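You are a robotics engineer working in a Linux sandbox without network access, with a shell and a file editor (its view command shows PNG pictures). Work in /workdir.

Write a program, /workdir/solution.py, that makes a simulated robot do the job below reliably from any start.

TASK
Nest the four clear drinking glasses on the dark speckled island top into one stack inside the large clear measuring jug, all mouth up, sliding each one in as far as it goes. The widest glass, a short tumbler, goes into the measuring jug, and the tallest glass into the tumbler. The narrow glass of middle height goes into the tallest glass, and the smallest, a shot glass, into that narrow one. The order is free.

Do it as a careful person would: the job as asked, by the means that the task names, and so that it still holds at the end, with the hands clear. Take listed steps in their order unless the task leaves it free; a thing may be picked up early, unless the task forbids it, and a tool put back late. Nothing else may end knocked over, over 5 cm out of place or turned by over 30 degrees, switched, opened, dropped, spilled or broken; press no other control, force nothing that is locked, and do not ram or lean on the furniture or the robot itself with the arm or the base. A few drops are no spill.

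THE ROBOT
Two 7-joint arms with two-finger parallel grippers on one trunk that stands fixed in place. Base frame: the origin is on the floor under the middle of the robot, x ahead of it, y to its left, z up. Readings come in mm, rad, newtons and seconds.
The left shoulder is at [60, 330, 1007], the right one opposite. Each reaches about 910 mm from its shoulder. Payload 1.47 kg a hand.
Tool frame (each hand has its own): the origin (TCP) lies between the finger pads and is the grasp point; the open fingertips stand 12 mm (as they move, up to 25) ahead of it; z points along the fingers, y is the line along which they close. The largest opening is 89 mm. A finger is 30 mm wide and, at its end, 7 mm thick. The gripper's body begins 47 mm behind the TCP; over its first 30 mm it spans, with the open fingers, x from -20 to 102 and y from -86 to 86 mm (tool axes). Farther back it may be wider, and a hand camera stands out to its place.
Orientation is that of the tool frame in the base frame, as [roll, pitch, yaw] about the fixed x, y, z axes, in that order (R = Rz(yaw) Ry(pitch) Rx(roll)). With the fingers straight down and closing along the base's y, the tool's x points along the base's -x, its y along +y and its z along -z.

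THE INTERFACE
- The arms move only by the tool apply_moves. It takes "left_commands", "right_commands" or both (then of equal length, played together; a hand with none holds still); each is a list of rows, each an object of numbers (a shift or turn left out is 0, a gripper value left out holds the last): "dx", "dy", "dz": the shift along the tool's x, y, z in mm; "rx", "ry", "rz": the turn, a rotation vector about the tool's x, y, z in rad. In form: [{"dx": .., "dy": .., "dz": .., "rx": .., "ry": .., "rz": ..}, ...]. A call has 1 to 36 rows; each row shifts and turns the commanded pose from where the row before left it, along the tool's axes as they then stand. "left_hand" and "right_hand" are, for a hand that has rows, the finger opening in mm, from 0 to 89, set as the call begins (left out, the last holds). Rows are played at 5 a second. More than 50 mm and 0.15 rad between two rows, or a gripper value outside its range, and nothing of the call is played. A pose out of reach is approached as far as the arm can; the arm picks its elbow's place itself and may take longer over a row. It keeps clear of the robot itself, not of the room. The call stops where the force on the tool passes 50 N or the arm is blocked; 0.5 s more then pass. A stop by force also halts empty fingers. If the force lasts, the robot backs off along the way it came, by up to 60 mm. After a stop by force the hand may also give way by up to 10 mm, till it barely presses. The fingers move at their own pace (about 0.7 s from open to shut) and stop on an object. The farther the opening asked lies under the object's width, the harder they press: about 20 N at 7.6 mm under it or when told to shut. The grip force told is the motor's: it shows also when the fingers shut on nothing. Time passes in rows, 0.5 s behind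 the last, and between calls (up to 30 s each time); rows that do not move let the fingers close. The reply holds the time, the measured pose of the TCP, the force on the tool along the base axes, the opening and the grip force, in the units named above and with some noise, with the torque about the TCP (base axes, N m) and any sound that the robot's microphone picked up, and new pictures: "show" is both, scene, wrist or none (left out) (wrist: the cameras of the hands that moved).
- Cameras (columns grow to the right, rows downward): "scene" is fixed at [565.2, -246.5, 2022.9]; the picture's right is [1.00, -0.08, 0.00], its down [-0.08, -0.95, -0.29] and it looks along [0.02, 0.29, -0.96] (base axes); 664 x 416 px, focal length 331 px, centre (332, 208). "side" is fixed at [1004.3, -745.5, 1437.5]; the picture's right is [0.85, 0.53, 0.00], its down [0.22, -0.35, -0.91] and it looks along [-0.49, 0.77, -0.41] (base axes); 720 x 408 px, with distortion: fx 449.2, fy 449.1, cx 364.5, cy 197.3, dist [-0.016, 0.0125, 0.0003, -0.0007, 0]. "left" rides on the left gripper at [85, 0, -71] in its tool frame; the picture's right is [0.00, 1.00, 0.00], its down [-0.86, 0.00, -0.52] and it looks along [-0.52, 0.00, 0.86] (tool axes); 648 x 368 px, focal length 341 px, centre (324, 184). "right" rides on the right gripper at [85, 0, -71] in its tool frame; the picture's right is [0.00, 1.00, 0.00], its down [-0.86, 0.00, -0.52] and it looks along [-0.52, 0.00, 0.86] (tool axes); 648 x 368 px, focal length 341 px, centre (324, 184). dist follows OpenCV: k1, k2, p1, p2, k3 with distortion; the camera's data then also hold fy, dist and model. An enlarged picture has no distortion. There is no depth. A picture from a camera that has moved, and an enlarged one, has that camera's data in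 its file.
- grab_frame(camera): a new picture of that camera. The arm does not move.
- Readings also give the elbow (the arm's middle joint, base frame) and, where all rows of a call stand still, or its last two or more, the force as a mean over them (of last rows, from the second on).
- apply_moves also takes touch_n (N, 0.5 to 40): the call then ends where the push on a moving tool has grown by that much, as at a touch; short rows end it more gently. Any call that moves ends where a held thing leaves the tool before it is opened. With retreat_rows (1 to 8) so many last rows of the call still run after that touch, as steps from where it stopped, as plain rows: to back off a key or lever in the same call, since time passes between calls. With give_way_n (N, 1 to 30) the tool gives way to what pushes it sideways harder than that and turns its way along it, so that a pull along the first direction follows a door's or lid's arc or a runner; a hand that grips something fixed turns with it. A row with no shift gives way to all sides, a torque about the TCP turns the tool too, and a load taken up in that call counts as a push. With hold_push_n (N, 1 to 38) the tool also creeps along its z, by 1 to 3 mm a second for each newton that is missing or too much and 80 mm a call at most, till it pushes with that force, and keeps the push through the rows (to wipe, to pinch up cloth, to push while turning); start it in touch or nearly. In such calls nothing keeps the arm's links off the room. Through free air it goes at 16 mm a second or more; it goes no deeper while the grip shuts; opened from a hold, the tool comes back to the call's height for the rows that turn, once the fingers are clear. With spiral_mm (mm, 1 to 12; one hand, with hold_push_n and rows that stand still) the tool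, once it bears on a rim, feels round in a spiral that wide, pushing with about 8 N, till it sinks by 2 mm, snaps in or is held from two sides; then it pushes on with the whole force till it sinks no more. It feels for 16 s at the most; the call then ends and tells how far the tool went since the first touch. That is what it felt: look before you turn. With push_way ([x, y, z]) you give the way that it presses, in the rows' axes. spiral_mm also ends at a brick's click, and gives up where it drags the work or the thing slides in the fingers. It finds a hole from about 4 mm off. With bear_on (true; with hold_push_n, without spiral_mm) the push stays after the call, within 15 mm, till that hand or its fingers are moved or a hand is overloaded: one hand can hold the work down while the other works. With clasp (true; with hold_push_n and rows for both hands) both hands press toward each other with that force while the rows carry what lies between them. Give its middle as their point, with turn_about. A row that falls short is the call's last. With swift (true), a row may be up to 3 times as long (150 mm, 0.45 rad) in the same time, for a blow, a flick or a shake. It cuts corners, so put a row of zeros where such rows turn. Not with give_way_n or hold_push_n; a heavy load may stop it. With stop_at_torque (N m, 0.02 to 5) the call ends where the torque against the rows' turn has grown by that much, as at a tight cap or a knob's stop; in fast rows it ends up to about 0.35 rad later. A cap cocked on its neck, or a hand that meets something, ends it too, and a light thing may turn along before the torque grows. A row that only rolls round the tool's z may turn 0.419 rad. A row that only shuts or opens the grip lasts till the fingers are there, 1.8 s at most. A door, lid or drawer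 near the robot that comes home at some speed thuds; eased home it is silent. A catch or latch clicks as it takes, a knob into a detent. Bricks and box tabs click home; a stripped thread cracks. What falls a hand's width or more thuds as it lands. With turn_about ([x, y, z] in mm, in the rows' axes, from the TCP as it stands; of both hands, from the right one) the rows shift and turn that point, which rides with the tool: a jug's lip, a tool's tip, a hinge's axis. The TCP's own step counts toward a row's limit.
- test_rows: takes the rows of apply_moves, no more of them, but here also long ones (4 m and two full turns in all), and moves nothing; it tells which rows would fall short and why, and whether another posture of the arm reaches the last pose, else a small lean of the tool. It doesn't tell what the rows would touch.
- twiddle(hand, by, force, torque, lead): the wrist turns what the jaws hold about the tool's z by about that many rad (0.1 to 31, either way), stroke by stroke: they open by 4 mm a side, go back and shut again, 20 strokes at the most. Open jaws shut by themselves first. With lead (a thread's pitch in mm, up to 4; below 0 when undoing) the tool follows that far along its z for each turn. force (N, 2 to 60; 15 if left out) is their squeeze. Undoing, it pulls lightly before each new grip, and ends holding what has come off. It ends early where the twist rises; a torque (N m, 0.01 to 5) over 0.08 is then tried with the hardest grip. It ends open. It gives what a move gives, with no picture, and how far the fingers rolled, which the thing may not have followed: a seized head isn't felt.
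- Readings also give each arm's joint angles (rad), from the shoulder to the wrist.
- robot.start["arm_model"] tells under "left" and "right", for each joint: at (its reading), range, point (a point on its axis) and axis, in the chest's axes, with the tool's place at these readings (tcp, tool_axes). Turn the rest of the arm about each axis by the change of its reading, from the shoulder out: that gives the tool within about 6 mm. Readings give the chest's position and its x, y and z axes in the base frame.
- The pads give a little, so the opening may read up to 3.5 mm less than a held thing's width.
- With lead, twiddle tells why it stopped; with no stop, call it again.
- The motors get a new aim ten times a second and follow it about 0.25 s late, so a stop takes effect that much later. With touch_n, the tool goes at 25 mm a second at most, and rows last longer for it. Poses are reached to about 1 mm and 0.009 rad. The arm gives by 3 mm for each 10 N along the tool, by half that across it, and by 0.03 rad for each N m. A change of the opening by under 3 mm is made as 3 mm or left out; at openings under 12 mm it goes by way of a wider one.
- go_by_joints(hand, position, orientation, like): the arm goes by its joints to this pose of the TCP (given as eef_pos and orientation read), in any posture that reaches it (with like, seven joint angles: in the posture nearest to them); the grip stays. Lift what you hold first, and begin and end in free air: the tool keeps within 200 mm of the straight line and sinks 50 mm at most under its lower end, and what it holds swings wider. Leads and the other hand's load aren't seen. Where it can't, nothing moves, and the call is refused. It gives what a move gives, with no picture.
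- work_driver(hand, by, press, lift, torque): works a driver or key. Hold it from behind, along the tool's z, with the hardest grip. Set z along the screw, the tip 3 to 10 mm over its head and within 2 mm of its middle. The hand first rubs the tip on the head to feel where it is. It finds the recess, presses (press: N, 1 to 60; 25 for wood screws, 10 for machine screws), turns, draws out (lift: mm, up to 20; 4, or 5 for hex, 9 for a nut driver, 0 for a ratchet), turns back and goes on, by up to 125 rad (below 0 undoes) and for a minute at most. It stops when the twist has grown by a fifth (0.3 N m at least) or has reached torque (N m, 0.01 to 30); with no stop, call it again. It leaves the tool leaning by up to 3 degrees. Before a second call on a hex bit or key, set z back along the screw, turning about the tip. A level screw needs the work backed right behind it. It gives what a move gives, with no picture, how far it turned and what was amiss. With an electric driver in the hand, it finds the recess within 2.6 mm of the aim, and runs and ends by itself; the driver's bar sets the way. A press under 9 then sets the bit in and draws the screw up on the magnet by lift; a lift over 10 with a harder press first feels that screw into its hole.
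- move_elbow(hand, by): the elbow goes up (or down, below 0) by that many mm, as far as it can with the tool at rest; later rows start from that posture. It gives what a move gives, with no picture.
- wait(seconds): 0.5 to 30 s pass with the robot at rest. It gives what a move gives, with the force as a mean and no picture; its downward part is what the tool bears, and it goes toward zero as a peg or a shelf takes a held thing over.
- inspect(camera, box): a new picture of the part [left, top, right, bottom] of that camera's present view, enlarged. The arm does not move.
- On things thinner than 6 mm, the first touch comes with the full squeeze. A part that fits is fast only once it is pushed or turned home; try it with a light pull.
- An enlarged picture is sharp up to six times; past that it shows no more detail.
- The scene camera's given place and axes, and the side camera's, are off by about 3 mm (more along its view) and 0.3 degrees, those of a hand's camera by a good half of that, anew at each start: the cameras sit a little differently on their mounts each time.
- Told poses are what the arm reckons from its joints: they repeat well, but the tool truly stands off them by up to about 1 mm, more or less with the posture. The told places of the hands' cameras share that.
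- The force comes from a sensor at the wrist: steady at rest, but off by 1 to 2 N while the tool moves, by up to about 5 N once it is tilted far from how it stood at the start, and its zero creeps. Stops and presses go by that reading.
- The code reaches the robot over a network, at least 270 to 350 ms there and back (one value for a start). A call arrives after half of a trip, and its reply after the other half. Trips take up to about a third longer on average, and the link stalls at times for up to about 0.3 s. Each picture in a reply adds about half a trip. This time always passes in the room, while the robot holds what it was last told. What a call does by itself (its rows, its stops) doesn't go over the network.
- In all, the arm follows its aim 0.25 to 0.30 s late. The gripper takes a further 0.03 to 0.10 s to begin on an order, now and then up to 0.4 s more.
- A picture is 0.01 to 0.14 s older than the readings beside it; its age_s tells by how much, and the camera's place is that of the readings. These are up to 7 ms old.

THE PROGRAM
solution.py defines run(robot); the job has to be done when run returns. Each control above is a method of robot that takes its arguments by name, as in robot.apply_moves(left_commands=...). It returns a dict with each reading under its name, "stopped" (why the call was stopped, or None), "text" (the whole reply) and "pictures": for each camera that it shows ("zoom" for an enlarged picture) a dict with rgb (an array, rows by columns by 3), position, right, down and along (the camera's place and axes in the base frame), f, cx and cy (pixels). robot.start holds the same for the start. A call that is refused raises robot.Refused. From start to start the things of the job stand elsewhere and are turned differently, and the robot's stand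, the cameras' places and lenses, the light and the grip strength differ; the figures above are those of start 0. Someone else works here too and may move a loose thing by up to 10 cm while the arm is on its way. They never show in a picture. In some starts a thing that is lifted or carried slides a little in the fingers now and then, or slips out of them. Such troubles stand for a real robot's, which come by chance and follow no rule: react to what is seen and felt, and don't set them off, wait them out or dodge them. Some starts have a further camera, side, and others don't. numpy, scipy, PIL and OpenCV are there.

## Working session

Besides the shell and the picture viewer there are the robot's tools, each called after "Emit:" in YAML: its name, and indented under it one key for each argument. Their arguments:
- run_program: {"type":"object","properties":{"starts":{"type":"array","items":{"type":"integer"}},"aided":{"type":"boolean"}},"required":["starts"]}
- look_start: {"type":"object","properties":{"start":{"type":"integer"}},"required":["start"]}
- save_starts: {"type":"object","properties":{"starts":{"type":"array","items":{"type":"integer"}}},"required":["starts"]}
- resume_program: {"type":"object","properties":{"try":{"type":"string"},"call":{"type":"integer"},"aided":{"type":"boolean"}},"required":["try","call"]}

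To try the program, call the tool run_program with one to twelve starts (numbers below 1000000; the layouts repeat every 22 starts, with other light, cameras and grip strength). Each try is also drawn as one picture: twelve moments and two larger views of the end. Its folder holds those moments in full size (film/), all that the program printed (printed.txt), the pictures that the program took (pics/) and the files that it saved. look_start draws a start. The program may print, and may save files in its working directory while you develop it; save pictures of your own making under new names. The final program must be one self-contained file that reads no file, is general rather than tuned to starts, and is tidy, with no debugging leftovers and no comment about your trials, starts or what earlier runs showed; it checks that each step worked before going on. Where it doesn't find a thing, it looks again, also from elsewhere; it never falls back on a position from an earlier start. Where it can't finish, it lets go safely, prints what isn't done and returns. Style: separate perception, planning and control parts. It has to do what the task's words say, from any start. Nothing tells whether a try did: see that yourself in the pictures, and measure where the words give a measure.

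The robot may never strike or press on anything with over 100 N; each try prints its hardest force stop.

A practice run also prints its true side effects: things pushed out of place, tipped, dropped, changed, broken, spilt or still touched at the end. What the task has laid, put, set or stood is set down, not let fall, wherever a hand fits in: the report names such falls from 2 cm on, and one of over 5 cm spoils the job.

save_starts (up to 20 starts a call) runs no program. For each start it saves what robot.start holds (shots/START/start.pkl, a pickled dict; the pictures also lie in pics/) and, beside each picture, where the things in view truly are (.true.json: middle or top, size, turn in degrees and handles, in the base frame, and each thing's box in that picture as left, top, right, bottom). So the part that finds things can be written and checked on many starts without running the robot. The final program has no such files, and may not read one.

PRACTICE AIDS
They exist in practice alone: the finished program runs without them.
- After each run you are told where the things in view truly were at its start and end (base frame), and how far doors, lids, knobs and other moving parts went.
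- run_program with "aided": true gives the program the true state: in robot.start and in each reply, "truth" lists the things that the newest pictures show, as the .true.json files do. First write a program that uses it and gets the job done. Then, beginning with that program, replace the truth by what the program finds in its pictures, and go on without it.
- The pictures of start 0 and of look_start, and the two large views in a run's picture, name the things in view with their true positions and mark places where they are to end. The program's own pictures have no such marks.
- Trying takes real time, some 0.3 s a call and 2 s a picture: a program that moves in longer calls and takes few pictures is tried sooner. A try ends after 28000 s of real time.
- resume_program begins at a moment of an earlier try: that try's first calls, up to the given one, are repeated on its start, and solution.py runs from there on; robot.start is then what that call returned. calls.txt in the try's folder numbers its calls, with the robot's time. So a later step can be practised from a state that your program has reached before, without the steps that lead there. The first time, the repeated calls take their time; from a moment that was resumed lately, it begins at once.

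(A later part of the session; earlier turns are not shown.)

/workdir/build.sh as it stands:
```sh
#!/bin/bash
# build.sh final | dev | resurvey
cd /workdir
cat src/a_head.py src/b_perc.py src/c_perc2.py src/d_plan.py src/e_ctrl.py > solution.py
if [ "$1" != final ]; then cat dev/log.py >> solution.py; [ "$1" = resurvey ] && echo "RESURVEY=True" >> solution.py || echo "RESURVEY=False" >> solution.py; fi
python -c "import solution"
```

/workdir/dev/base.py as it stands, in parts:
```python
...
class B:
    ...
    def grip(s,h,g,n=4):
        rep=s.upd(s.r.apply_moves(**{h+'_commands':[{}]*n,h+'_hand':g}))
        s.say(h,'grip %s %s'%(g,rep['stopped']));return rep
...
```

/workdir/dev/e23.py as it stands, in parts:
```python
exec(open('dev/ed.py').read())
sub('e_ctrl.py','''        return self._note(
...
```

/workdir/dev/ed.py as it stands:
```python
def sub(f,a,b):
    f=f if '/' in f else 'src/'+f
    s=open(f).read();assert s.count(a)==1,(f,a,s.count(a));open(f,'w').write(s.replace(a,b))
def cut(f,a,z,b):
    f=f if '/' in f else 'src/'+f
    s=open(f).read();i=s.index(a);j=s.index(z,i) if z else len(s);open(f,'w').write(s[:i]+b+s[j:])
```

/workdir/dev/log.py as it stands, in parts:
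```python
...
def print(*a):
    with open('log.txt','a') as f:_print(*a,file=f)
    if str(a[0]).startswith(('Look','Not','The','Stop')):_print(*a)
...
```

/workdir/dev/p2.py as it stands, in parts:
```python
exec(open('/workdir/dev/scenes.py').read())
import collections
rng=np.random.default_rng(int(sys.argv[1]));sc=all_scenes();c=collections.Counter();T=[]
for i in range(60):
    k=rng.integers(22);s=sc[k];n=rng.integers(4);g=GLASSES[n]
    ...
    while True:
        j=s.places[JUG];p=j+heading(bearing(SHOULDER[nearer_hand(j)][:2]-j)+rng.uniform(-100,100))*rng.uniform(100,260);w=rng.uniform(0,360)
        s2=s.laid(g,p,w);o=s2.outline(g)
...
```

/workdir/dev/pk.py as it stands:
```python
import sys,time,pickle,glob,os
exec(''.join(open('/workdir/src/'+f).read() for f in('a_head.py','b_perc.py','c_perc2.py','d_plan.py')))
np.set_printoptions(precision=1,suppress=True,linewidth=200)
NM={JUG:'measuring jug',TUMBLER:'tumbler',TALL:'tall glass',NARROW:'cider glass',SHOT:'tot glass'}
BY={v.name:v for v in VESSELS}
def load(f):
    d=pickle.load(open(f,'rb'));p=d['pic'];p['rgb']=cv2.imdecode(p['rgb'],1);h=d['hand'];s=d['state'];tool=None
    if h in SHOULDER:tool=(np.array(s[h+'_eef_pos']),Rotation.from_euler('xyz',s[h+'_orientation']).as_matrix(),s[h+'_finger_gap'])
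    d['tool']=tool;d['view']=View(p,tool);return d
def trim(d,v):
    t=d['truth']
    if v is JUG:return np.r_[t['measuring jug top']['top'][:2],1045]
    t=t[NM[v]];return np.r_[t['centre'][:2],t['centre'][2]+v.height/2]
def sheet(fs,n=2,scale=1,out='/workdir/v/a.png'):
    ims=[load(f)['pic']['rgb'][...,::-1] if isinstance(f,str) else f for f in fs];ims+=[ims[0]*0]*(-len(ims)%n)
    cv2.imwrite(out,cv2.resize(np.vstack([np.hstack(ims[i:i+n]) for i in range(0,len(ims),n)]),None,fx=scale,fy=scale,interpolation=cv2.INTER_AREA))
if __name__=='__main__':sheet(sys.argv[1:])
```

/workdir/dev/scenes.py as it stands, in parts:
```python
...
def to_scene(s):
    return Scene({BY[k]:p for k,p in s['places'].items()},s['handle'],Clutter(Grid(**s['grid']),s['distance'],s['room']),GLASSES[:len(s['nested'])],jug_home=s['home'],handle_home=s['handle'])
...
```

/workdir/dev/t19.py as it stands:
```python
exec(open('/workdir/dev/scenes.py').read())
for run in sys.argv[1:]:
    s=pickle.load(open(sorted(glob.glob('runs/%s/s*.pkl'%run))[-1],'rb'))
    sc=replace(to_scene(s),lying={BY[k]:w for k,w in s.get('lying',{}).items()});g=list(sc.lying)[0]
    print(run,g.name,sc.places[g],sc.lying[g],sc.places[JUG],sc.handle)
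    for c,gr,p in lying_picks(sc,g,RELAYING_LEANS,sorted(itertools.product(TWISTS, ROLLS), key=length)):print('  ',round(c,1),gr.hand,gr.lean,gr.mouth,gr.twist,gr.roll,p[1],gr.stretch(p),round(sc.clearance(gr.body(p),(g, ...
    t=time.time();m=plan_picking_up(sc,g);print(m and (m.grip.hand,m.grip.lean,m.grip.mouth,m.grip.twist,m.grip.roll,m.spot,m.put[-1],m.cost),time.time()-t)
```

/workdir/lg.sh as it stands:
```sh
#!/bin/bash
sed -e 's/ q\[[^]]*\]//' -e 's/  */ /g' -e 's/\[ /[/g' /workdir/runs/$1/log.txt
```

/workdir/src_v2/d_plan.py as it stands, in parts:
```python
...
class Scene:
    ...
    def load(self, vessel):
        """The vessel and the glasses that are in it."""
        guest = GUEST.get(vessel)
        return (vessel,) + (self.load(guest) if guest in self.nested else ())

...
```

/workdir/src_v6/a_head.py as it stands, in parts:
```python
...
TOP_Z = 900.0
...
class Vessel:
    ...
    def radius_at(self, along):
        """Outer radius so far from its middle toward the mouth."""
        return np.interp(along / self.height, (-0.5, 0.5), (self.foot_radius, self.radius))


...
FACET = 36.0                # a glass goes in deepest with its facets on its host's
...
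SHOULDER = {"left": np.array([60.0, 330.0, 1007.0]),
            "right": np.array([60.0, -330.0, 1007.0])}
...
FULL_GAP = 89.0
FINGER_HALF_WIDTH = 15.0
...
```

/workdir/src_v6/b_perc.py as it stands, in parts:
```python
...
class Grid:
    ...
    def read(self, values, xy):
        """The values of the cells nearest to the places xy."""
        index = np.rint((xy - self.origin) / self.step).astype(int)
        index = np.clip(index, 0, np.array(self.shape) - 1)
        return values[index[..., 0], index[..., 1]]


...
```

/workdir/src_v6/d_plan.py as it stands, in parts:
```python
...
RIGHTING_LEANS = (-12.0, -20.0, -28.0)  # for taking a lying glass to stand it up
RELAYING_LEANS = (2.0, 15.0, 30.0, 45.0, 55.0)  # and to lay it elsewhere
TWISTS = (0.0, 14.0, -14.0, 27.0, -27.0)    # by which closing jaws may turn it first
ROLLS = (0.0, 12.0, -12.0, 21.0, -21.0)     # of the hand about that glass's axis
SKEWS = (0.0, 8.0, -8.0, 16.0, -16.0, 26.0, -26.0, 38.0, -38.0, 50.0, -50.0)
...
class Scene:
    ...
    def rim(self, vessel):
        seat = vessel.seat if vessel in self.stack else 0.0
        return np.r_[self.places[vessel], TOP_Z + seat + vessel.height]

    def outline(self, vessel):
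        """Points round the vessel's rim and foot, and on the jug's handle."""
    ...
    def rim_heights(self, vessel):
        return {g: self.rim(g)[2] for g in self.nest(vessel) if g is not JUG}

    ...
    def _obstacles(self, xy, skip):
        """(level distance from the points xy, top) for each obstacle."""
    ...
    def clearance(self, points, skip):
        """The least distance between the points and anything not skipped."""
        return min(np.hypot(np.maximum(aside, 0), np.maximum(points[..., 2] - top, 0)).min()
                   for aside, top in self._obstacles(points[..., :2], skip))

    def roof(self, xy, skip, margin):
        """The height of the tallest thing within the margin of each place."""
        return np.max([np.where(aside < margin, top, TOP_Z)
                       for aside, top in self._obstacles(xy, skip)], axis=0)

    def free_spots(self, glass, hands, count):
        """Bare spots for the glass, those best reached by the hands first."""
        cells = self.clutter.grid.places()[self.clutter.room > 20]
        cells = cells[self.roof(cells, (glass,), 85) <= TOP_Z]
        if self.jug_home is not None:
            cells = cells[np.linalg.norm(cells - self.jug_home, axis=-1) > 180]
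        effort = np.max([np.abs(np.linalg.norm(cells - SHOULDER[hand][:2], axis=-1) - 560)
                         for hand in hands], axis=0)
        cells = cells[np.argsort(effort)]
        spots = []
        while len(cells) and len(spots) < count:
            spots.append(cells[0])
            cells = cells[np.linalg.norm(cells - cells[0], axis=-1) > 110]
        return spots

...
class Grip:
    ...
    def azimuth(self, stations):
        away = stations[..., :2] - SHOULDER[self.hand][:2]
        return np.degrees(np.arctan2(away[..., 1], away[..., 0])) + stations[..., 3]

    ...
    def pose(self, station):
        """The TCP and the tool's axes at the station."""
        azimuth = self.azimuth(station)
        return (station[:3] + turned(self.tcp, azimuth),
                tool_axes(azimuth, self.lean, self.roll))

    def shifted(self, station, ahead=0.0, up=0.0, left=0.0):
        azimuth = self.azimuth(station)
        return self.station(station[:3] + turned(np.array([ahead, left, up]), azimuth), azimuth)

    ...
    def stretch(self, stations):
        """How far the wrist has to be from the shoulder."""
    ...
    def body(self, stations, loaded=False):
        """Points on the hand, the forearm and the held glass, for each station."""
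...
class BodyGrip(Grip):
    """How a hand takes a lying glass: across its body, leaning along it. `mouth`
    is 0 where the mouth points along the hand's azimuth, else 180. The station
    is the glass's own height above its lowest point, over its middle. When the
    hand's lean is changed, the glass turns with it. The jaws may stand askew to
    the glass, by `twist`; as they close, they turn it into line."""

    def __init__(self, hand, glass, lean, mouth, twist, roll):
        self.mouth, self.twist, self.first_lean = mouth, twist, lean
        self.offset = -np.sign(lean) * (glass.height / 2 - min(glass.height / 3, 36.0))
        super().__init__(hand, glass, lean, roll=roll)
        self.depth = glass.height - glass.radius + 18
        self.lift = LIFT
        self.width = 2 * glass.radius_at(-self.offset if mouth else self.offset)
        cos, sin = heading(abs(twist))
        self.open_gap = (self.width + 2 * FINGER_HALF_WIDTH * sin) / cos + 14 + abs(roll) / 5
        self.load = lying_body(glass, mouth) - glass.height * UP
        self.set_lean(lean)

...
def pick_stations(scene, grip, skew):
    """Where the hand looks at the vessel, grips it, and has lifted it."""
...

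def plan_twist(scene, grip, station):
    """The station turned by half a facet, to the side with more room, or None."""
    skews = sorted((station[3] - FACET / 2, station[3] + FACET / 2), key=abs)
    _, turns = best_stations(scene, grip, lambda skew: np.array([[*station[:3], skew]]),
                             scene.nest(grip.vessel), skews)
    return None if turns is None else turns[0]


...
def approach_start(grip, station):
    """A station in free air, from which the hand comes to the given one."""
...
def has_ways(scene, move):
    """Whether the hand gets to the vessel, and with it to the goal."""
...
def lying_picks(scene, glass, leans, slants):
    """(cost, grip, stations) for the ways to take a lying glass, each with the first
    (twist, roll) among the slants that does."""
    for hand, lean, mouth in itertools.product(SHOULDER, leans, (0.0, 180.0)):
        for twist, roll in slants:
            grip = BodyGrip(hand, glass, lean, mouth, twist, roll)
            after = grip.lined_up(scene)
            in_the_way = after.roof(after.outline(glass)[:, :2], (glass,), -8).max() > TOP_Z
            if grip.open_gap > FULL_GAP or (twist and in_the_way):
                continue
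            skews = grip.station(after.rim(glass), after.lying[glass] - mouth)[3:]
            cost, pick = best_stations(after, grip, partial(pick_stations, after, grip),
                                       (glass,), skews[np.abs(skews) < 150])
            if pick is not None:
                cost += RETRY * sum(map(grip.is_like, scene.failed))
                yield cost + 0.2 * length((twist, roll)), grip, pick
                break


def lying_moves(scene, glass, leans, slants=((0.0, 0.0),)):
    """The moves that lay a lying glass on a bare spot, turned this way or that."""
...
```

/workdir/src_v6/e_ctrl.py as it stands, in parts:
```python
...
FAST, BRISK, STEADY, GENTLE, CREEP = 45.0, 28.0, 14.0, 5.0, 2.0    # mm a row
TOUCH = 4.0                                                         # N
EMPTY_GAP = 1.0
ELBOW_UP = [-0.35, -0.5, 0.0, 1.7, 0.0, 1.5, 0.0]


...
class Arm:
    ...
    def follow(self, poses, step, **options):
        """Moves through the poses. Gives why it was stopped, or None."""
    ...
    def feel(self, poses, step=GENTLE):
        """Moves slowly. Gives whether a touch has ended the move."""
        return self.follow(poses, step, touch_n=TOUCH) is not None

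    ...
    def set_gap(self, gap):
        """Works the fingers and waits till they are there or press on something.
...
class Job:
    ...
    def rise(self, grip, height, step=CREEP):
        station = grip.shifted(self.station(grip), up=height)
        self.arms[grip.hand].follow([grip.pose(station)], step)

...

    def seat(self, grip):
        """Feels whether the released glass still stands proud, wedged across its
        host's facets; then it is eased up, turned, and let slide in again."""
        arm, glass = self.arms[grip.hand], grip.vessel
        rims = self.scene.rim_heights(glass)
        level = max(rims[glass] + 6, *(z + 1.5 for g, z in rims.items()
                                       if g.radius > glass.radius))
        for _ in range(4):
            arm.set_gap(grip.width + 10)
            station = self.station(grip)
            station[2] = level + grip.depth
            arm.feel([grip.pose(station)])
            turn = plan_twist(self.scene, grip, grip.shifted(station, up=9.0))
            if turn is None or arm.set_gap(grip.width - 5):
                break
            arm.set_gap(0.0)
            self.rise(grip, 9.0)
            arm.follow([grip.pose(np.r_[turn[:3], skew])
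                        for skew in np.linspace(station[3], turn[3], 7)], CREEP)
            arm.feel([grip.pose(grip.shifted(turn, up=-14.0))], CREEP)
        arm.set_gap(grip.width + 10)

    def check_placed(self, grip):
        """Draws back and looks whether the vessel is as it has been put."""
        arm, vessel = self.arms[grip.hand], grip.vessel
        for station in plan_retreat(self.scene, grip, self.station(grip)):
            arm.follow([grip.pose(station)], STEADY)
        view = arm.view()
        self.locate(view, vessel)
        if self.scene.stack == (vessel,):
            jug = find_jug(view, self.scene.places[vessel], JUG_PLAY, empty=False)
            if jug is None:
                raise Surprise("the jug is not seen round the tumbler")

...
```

```bash
cd /workdir && cat > dev/e24.py <<'E'
exec(open('dev/ed.py').read())
sub('d_plan.py','(2.0, 15.0, 30.0, 45.0, 55.0)  # and to lay it elsewhere','(2.0, 15.0, 30.0, 45.0, 55.0, 65.0)    # and to lay it elsewhere')
sub('d_plan.py','''    """How a hand takes a lying glass: across its body, leaning along it. `mouth`
    is 0 where the mouth points along the hand's azimuth, else 180. The station
''','''    """How a hand takes a lying glass: across its body or, if it is short, by its
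    two ends. `mouth` is the mouth's bearing from the hand's azimuth. The station
''')
sub('d_plan.py','''        self.offset = -np.sign(lean) * (glass.height / 2 - min(glass.height / 3, 36.0))
''','''        by_ends = mouth % 180 != 0
        from_end = glass.height / 2 if by_ends else min(glass.height / 3, 36.0)
        self.offset = -np.sign(lean) * (glass.height / 2 - from_end)
''')
sub('d_plan.py','''        self.width = 2 * glass.radius_at(-self.offset if mouth else self.offset)
''','''        self.width = (glass.height if by_ends
                      else 2 * glass.radius_at(-self.offset if mouth else self.offset))
''')
sub('d_plan.py','itertools.product(SHOULDER, leans, (0.0, 180.0))','itertools.product(SHOULDER, leans, range(0, 360, 90))')
sub('d_plan.py','''def plan_twist(scene, grip, station):
    """The station turned by half a facet, to the side with more room, or None."""
    skews = sorted((station[3] - FACET / 2, station[3] + FACET / 2), key=abs)
''','''def plan_turn(scene, grip, station, angle):
    """The station turned by the angle, to the side with more room, or None."""
    skews = sorted((station[3] - angle, station[3] + angle), key=abs)
''')
sub('e_ctrl.py','''EMPTY_GAP = 1.0
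''','''EMPTY_GAP = 1.0
SEATING_TURNS = (FACET / 2, FACET / 4, FACET / 2, FACET / 3, FACET / 2, FACET / 4)
''')
cut('e_ctrl.py','    def seat(self, grip):','    def check_placed','''    def stands_proud(self, grip):
        """Whether the fingers meet the released glass above where its rim should be."""
        arm, glass = self.arms[grip.hand], grip.vessel
        rims = self.scene.rim_heights(glass)
        level = max(rims[glass] + 6, *(z + 1.5 for g, z in rims.items()
                                       if g.radius > glass.radius))
        arm.set_gap(grip.width + 10)
        station = self.station(grip)
        station[2] = level + grip.depth
        arm.feel([grip.pose(station)])
        return not arm.set_gap(grip.width - 5)

    def seat(self, grip):
        """A glass that stands proud is wedged across its host's facets: it is eased
        up, turned, and let slide in again, till it is in as far as it goes."""
        arm, angles = self.arms[grip.hand], list(SEATING_TURNS)
        while self.stands_proud(grip):
            eased = grip.shifted(self.station(grip), up=9.0)
            turn = plan_turn(self.scene, grip, eased, angles.pop(0)) if angles else None
            if turn is None:
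                print(f"Not done: the {grip.vessel.name} is not in as far as it goes.")
                break
            arm.set_gap(0.0)
            self.rise(grip, 9.0)
            arm.follow([grip.pose(np.r_[turn[:3], skew])
                        for skew in np.linspace(eased[3], turn[3], 7)], CREEP)
            arm.feel([grip.pose(grip.shifted(turn, up=-14.0))], CREEP)
        arm.set_gap(grip.width + 10)

''')
E
python dev/e24.py && ./build.sh final && python dev/lint.py | grep -v "no doc"; (timeout 500 python dev/p2.py 3 > /tmp/p2a.txt & timeout 500 python dev/p2.py 2 > /tmp/p2b.txt; wait); cat /tmp/p2a.txt /tmp/p2b.txt; ./build.sh dev; tail -2 runs/030_start15410/calls.txt
```

```text
lines 1919 long []
8 tall glass [ 884 -141] r 846 skew -66 jug 132 -159 clut 105.0 12s
8 shot glass [ 916 -133] r 878 skew 82 jug 137 -23 clut 101.0 4s
4 shot glass [ 883 -138] r 845 skew -134 jug 103 136 clut 132.0 4s
Counter({'relay': 28, 'direct': 28, 'none': 3, 'detour': 1}) [ 1.8  3.6 14.6]
20 shot glass [ 686 -236] r 633 skew -16 jug 108 -84 clut 114.0 4s
8 narrow glass [ 911 -141] r 872 skew 80 jug 142 -22 clut 91.0 8s
15 narrow glass [ 869 -202] r 819 skew -111 jug 143 156 clut 89.0 8s
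7 tall glass [790 121] r 759 skew 32 jug 124 123 clut 46.0 10s
4 shot glass [ 844 -190] r 796 skew 122 jug 154 49 clut 94.0 4s
Counter({'relay': 34, 'direct': 20, 'none': 5, 'detour': 1}) [ 2.1  4.6 10.6]
215 449.9 s apply_moves
216 464.6 s go_by_joints<string>:71: RuntimeWarning: invalid value encountered in sqrt
<string>:71: RuntimeWarning: invalid value encountered in sqrt
```

Emit:
resume_program:
  try: "030_start15410"
  call: 216
  aided: true

```text
start 15410: the program ran to its end; ended at 714 s after 107 calls; force stops 0; side effects: tot glass tipped; picture: runs/034_start15410/film.png
truly, at the start (base frame, mm): tumbler middle [567.0, 211.0, 950.0], turned 67.0 degrees; measuring jug top [676.0, 0.0, 904.0], turned 0.0 degrees; tall glass middle [779.0, -146.0, 970.0], turned -43.0 degrees; tumbler top [567.0, 211.0, 908.0], turned 67.0 degrees; cider glass middle [660.0, 403.0, 955.0], turned 156.0 degrees; tall glass top [779.0, -146.0, 908.0], turned -43.0 degrees; tot glass middle [893.0, -60.0, 938.0], turned -105.0 degrees; cider glass top [660.0, 403.0, 908.0], turned 156.0 degrees; measuring jug middle [691.0, 0.0, 972.0], turned 0.0 degrees
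truly, at the end (base frame, mm): tumbler middle [678.0, 1.0, 954.0], turned 48.0 degrees; measuring jug top [676.0, 0.0, 904.0], turned 0.0 degrees; tall glass middle [677.0, 1.0, 990.0], turned -30.0 degrees; tumbler top [678.0, 1.0, 912.0], turned 48.0 degrees; cider glass middle [677.0, 1.0, 998.0], turned 146.0 degrees; tall glass top [678.0, 1.0, 928.0], turned -30.0 degrees; tot glass middle [895.0, -114.0, 922.0], turned -168.0 degrees; cider glass top [677.0, 1.0, 951.0], turned 146.0 degrees
truly, parts that move: string drawer slides from 0 (shut) to 257 (open) mm: 0 at the start, 0 to 0 on the way, 0 at the end; baking spoon drawer slides from 0 (shut) to 257 (open) mm: 0 at the start, 0 to 0 on the way, 0 at the end; napkin drawer slides from 0 (shut) to 257 (open) mm: 0 at the start, 0 to 0 on the way, 0 at the end
Stopping: no safe move is left.
Not done: the shot glass is not in the narrow glass.
```

```bash
cd /workdir && grep lying runs/034_start15410/log.txt | cut -c1-120; cat > dev/t20.py <<'E'
exec(open('/workdir/dev/scenes.py').read())
s=pickle.load(open(sorted(glob.glob('runs/%s/s*.pkl'%sys.argv[1]))[-1],'rb'))
sc=replace(to_scene(s),lying={BY[k]:w for k,w in s.get('lying',{}).items()});g=list(sc.lying)[0]
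for hand,mouth in(('right',270),('right',90),('left',270),('left',0)):
  for lean in(45,55,65,72):
    gr=BodyGrip(hand,g,lean,mouth,0,0);sk=gr.station(sc.rim(g),sc.lying[g]-mouth)[3]
    if abs(sk)>90:continue
    p=pick_stations(sc,gr,sk);b=gr.body(p)
    print(hand,mouth,lean,round(sk),gr.open_gap,gr.stretch(p),round(sc.clearance(b,(g,))),b[1][:,2].min().round(),b[1][:,2].argmin(),b.shape,gr.stretch(approach_start(gr,p[0])).round())
ms=sorted(lying_moves(sc,g,RELAYING_LEANS));print(len(ms),[has_ways(sc,m) for m in ms[:8]])
E
python dev/t20.py 034_start15410
```

```text
       lying shot glass [ 892.5 -112.5] 276.0 {'name': 'tot glass', 'centre': [895.0, -114.0, 922.0], 'size': [48.0, 46.
       lying shot glass [ 892.5 -112.5] 276.0 {'name': 'tot glass', 'centre': [895.0, -114.0, 922.0], 'size': [48.0, 46.
right 270 45 -9 89.0 [641.2 635.3 633.6] 0 912.0 0 (3, 230, 3) 554.0
right 270 55 -9 89.0 [618.7 616.1 613.4] 0 911.0 0 (3, 230, 3) 519.0
right 270 65 -9 89.0 [605.7 606.5 602.9] 0 912.0 0 (3, 230, 3) 492.0
right 270 72 -9 89.0 [602.5 605.6 601.3] 0 887.0 165 (3, 230, 3) 479.0
left 270 45 34 89.0 [748.6 742.6 741.7] 0 912.0 0 (3, 230, 3) 655.0
left 270 55 34 89.0 [727.9 724.  722.5] 0 911.0 0 (3, 230, 3) 626.0
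left 270 65 34 89.0 [713.  711.4 709.2] 0 912.0 0 (3, 230, 3) 601.0
left 270 72 34 89.0 [706.1 706.  703.4] 0 887.0 165 (3, 230, 3) 588.0
left 0 45 -56 55.6 [790.6 783.7 784.1] 0 905.0 0 (3, 230, 3) 700.0
left 0 55 -56 55.6 [776.  771.1 771. ] 0 906.0 0 (3, 230, 3) 678.0
left 0 65 -56 55.6 [765.  762.4 761.7] 0 908.0 0 (3, 230, 3) 658.0
left 0 72 -56 55.6 [759.7 758.6 757.5] 0 887.0 165 (3, 230, 3) 647.0
0 []
```

```bash
cd /workdir && cat >> dev/t20.py <<'E'
gr=BodyGrip('right',g,55,270,0,0);p=pick_stations(sc,gr,-9);b=gr.body(p).reshape(-1,3)
for i,(a,top) in enumerate(sc._obstacles(b[:,:2],(g,))):
    c=np.hypot(np.maximum(a,0),np.maximum(b[:,2]-top,0));print(i,c.min().round(),b[c.argmin()],a[b[:,2]<top].min().round() if (b[:,2]<top).any() else '')
E
python dev/t20.py 034_start15410 | tail -9 | head -3; ST=2 N=1 python dev/m5.py 034_start15410,0 2>&1 | tail -3
```

```text
0 11.0 [888.7 -61.1 911.4] 
1 59.0 [ 915.9 -161.9  988. ] 59.0
2 0.0 [661.1 -57.2 993.1] -21.0
```

View /workdir/v/a.png

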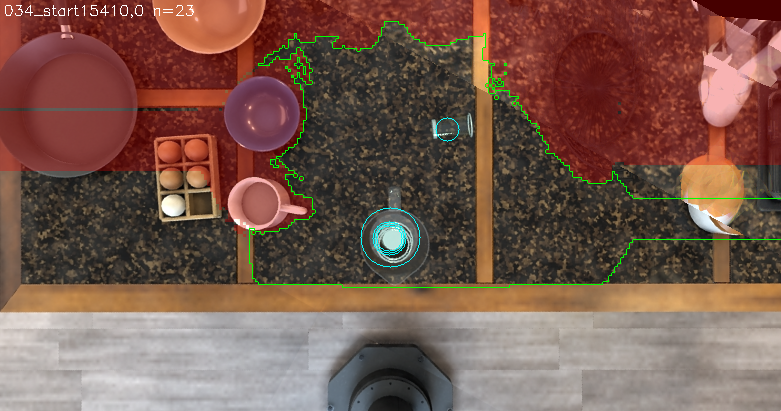

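```bash
cd /workdir && cat > dev/e25.py <<'E'
exec(open('dev/ed.py').read())
sub('d_plan.py','''TWISTS = (0.0, 14.0, -14.0, 27.0, -27.0)    # by which closing jaws may turn it first
''','''TWISTS = range(-27, 28, 9)                  # by which closing jaws may turn it first
''')
sub('d_plan.py','''        self.open_gap = (self.width + 2 * FINGER_HALF_WIDTH * sin) / cos + 14 + abs(roll) / 5
''','''        span = (self.width + 2 * FINGER_HALF_WIDTH * sin) / cos + abs(roll) / 5
        self.fits = span + 8 <= FULL_GAP and not (by_ends and roll)
        self.open_gap = min(span + 14, FULL_GAP)
''')
sub('d_plan.py','''        self.width = (glass.height if by_ends
''','''        self.width = (min(glass.height, FULL_GAP) if by_ends
''')
sub('d_plan.py','''            in_the_way = after.roof(after.outline(glass)[:, :2], (glass,), -8).max() > TOP_Z
            if grip.open_gap > FULL_GAP or (twist and in_the_way):
''','''            if not grip.fits or (twist and after.overlaps(glass)):
''')
sub('d_plan.py','''    def free_spots(self''','''    def overlaps(self, glass):
        """Whether the glass reaches well into something else."""
        return self.roof(self.outline(glass)[:, :2], (glass,), -8).max() > TOP_Z

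    def free_spots(self''')
E
python dev/e25.py; python dev/t19.py 034_start15410 022_start103 022_start90 | grep -v "^  "
sed -e 's/p=j+heading(bearing(SHOULDER\[nearer_hand(j)\]\[:2\]-j)+rng.uniform(-100,100))\*rng.uniform(100,260);w=rng.uniform(0,360)/w=rng.uniform(0,360);p=s.places[g]+(j-s.places[g])*max(0,rng.uniform(-.6,.9))+heading(w)*(g.height\/2+20)/' -e 's/range(60)/range(90)/' dev/p2.py > dev/p3.py
(timeout 550 python dev/p3.py 3 > /tmp/p2a.txt & timeout 550 python dev/p3.py 2 > /tmp/p2b.txt; wait); cat /tmp/p2a.txt /tmp/p2b.txt
```

```text
034_start15410 shot glass [ 892.5 -112.5] 276.0 [676.   0.] 0.0
('right', 65.0, 270, 9, 0.0, array([ 703.2, -229.7]), array([ 703.2, -229.7,  975. ,    0. ]), np.float64(19.538723565673692)) 1.885477066040039
022_start103 tall glass [755.   -7.5] 90.0 [842.7 -61.6] 86.0
('left', 30.0, 180, 0, 12.0, array([560.5,  77.3]), array([ 560.5,   77.3, 1040. ,    0. ]), np.float64(32.05976858837277)) 1.9143660068511963
022_start90 shot glass [ 760.  -132.5] 282.0 [780.1  43.3] 340.0
('right', 15.0, 270, 0, 0.0, array([ 596.3, -135.7]), array([ 596.3, -135.7,  975. ,    0. ]), np.float64(11.782304732649573)) 1.9661686420440674
2 shot glass [829 -47] r 820 skew -1 jug 102 -98 clut 191.0 7s
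20 shot glass [ 837 -154] r 796 skew 133 jug 126 -23 clut 175.0 7s
9 shot glass [ 977 -195] r 927 skew -7 jug 243 -173 clut 114.0 6s
5 shot glass [827 -87] r 804 skew 99 jug 115 -134 clut 207.0 7s
6 shot glass [930  28] r 921 skew 67 jug 202 -107 clut 115.0 7s
7 tumbler [749 102] r 726 skew 22 jug 99 92 clut 54.0 23s
12 shot glass [808 -41] r 801 skew -92 jug 109 178 clut 181.0 7s
20 shot glass [ 930 -181] r 882 skew -8 jug 223 -165 clut 133.0 7s
9 shot glass [ 902 -250] r 846 skew -113 jug 185 97 clut 121.0 6s
9 shot glass [ 970 -210] r 918 skew -22 jug 239 174 clut 125.0 7s
Counter({'direct': 48, 'relay': 32, 'none': 10}) [ 0.7  6.1 23.4]
20 shot glass [ 900 -242] r 845 skew -80 jug 218 136 clut 72.0 7s
3 shot glass [691 -64] r 685 skew 105 jug 102 -13 clut 216.0 8s
5 shot glass [820 -91] r 796 skew 106 jug 108 -129 clut 205.0 7s
0 shot glass [ 966 -101] r 934 skew -29 jug 177 -129 clut 105.0 7s
21 narrow glass [659 -38] r 666 skew -148 jug 89 -104 clut 203.0 16s
5 shot glass [ 905 -156] r 863 skew -92 jug 122 80 clut 170.0 6s
9 tumbler [ 656 -120] r 631 skew -140 jug 93 -88 clut 196.0 22s
16 tall glass [707 -84] r 692 skew 12 jug 122 -51 clut 181.0 14s
21 shot glass [ 939 -196] r 889 skew -57 jug 233 164 clut 62.0 7s
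Counter({'relay': 45, 'direct': 36, 'none': 9}) [ 3.1  6.4 21.7]
```

```bash
cd /workdir && ./build.sh dev
```

```text
(no output)
```

Emit:
resume_program:
  try: "030_start15410"
  call: 216
  aided: true

```text
start 15410: the program ran to its end; ended at 836 s after 174 calls; force stops 0; side effects: none; picture: runs/035_start15410/film.png
truly, at the start (base frame, mm): tumbler middle [567.0, 211.0, 950.0], turned 67.0 degrees; measuring jug top [676.0, 0.0, 904.0], turned 0.0 degrees; tall glass middle [779.0, -146.0, 970.0], turned -43.0 degrees; tumbler top [567.0, 211.0, 908.0], turned 67.0 degrees; cider glass middle [660.0, 403.0, 955.0], turned 156.0 degrees; tall glass top [779.0, -146.0, 908.0], turned -43.0 degrees; tot glass middle [893.0, -60.0, 938.0], turned -105.0 degrees; cider glass top [660.0, 403.0, 908.0], turned 156.0 degrees; measuring jug middle [691.0, 0.0, 972.0], turned 0.0 degrees
truly, at the end (base frame, mm): tumbler middle [678.0, 1.0, 954.0], turned 48.0 degrees; tall glass middle [677.0, 1.0, 989.0], turned -30.0 degrees; cider glass middle [677.0, 1.0, 996.0], turned 146.0 degrees; tall glass top [678.0, 1.0, 927.0], turned -30.0 degrees; tot glass middle [677.0, 1.0, 1020.0], turned 2.0 degrees; cider glass top [677.0, 1.0, 949.0], turned 146.0 degrees
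```

Emit:
resume_program:
  try: "022_start90"
  call: 131
  aided: true

```text
start 90: the program ran to its end; ended at 639 s after 153 calls; force stops 0; side effects: none; picture: runs/036_start90/film.png
truly, at the start (base frame, mm): tumbler middle [578.0, 78.0, 950.0], turned 100.0 degrees; measuring jug top [782.0, 43.0, 904.0], turned -20.0 degrees; tall glass middle [738.0, -254.0, 970.0], turned 84.0 degrees; tumbler top [578.0, 78.0, 908.0], turned 100.0 degrees; cider glass middle [636.0, 531.0, 955.0], turned 180.0 degrees; tall glass top [738.0, -254.0, 908.0], turned 84.0 degrees; tot glass middle [773.0, -109.0, 938.0], turned -144.0 degrees; cider glass top [636.0, 531.0, 908.0], turned 180.0 degrees
truly, at the end (base frame, mm): tumbler middle [785.0, 41.0, 954.0], turned 118.0 degrees; measuring jug top [782.0, 42.0, 904.0], turned -21.0 degrees; tall glass middle [785.0, 42.0, 989.0], turned 105.0 degrees; tumbler top [785.0, 41.0, 912.0], turned 118.0 degrees; cider glass middle [784.0, 43.0, 996.0], turned 135.0 degrees; tall glass top [785.0, 42.0, 927.0], turned 105.0 degrees; tot glass middle [784.0, 43.0, 1020.0], turned -8.0 degrees; cider glass top [785.0, 42.0, 949.0], turned 135.0 degrees
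truly, parts that move: string drawer slides from 0 (shut) to 257 (open) mm: 0 at the start, 0 to 0 on the way, 0 at the end; baking spoon drawer slides from 0 (shut) to 257 (open) mm: 0 at the start, 0 to 0 on the way, 0 at the end; napkin drawer slides from 0 (shut) to 257 (open) mm: 0 at the start, 0 to 0 on the way, 0 at the end; pepper mill top turns from 0 (shut) to 360 (open) degrees: -0 at the start, -0 to -0 on the way, -0 at the end
```

```bash
cd /workdir && for r in 035_start15410 036_start90; do ./lg.sh $r | grep -v "swing/go\|look_at/view\|overview\|survey \|park" | awk '/^MOVE/{n++} n<=1 || /^MOVE/' | cut -c1-135; echo; done
```

```text
 lying shot glass [892.5 -112.5] 276.0 {'name': 'tot glass', 'centre': [895.0, -114.0, 922.0], 'size': [48.0, 46.0, 75.0], 'yaw': -168.
MOVE right shot glass[697 -277] L65 s0 sk0,0 c11 $20 cpu 21 (270, 9, 0.0)
 54 t578.7 approach/set_gap r [688.2 -101.4 1259.6] gap 88.9/0 F[-0.2 0.2 -0.3]
 56 t582.3 travel/go r [892.9 -114.3 1118.6] gap 88.9/0 F[-0.4 -0.1 -0.8]
 57 t588.7 travel/feel r [894.5 -112. 981.7] gap 88.9/0 F[-0.4 -0.1 -0.4]
 58 t591.7 grasp/feel r [892.4 -112.3 930.4] gap 88.9/0 F[-0.7 0. -0.7]
 59 t593.7 grasp/set_gap r [892.3 -112.7 930.7] gap 78.8/24 F[-0.7 -0.2 -0.6] HELD [2.8 -0. -15.6] tilt 88
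 60 t595.3 pick_up/go r [889.6 -112.6 945.7] gap 78.8/24 F[-0.7 0. -1.7] HELD [2.5 -0. -15.6] tilt 88
 61 t598.5 travel/go r [793.4 -195.7 945. ] gap 78.8/25 F[-0.5 -0.3 -1.5] HELD [2.7 0.2 -15.9] tilt 88
 62 t601.4 travel/go r [698.1 -278.1 945.5] gap 78.8/25 F[-0.4 0. -2.2] HELD [2.9 -0.1 -16.4] tilt 88
 63 t604.4 lower/feel r [698.6 -278. 930.9] gap 78.8/24 F[-0.6 -0.1 -1.4] HELD [2.4 -0.2 -15.8] tilt 88 STOP touch
 64 t605.8 pick_up/set_gap r [698.6 -278.1 931.1] gap 88.9/0 F[-0.4 0.2 -0.9] [shot glass now [700 -278 922 88 0]]
 65 t608.5 pick_up/withdraw r [697.1 -278.1 1154.7] gap 88.9/0 F[-0.9 0.1 -1.1]
 66 t609.5 pick_up/withdraw r [684.2 -277.6 1152.8] gap 88.9/0 F[-0.6 0. -1.4]
 lying shot glass [700. -277.5] 267.0 {'name': 'tot glass', 'centre': [701.0, -278.0, 922.0], 'size': [48.0, 46.0, 75.0], 'yaw': -177.0
MOVE right shot glass[619 -298] L-20 s0 sk-97,0 c5 $36 cpu 40 (0, 0.0, 0.0)
MOVE right shot glass L25 s0 sk0,0 c61 $11 cpu 43 

 lying shot glass [760. -132.5] 282.0 {'name': 'tot glass', 'centre': [761.0, -132.0, 921.0], 'size': [48.0, 46.0, 75.0], 'yaw': -166.0
MOVE right shot glass[596 -135] L15 s0 sk-3,0 c15 $12 cpu 24 (270, 0, 0.0)
 48 t397.7 approach/set_gap r [529.8 -158.8 1259.9] gap 88.9/0 F[0.3 1.9 -0.3]
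 50 t402.5 travel/go r [759.4 -133.4 1048.2] gap 88.9/0 F[0.1 0.7 0.4]
 51 t406.2 travel/feel r [759.8 -133.4 982.4] gap 88.9/0 F[0.6 1.1 0.5]
 52 t410.1 grasp/feel r [759.8 -131.7 930. ] gap 88.9/0 F[0.2 1.2 0.4]
 53 t411.8 grasp/set_gap r [759.9 -131.6 930.3] gap 74.9/28 F[0.8 0.9 2.1] HELD [1. -0.6 -16.2] tilt 88
 54 t413.5 pick_up/go r [756.5 -132.8 944.8] gap 74.9/27 F[0.5 1. -0.7] HELD [0.4 -0.3 -15.7] tilt 88
 55 t416.0 travel/go r [677.1 -133.6 947.2] gap 75.2/28 F[1.1 1.3 1.2] HELD [3. -0.2 -32.1] tilt 87
 56 t418.0 travel/go r [597. -137.3 947.6] gap 75.2/28 F[2.5 1.1 4.7] HELD [2.9 -0.7 -32.5] tilt 87
 57 t419.6 lower/feel r [596. -138. 947.4] gap 75.2/28 F[0.9 0.2 1.3] HELD [3.2 -0.1 -32.3] tilt 87 STOP touch
 58 t421.1 pick_up/set_gap r [596.5 -136.4 947.6] gap 88.9/0 F[0.4 1.1 0.3] [shot glass now [603 -135 922 87 0]]
 59 t423.6 pick_up/withdraw r [594.8 -137.1 1154.5] gap 88.9/0 F[0.1 0.9 0.3]
 60 t425.4 pick_up/withdraw r [497.3 -172.1 1154. ] gap 88.9/0 F[0.1 1. 0.4]
 lying shot glass [602.5 -135. ] 288.0 {'name': 'tot glass', 'centre': [603.0, -136.0, 921.0], 'size': [48.0, 46.0, 75.0], 'yaw': -158.
MOVE right shot glass[594 -162] L-20 s0 sk-91,0 c5 $35 cpu 40 (0, 0.0, 0.0)
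MOVE left shot glass L43 s0 sk0,0 c60 $12 cpu 44 
```

```bash
cd /workdir && ./build.sh final && python dev/lint.py | grep -v "no doc"; grep -n "open(\|pickle\|truth\|print(\|RESURVEY" solution.py; cp solution.py good_v7.py; rm -rf src_v7; cp -r src src_v7; python -c "print([s%22 for s in (30008,31021,32012,33003,34016,35007,36020,37011,38002,39015,40006)])"
```

```text
lines 1924 long []
1817:                print(f"Not done: the {grip.vessel.name} is not in as far as it goes.")
1904:                print(f"Looking again: {surprise}.")
1915:            print(f"Stopping: {reason}.")
1920:            print(f"Not done: {item}.")
[0, 1, 2, 3, 4, 5, 6, 7, 8, 9, 10]
```

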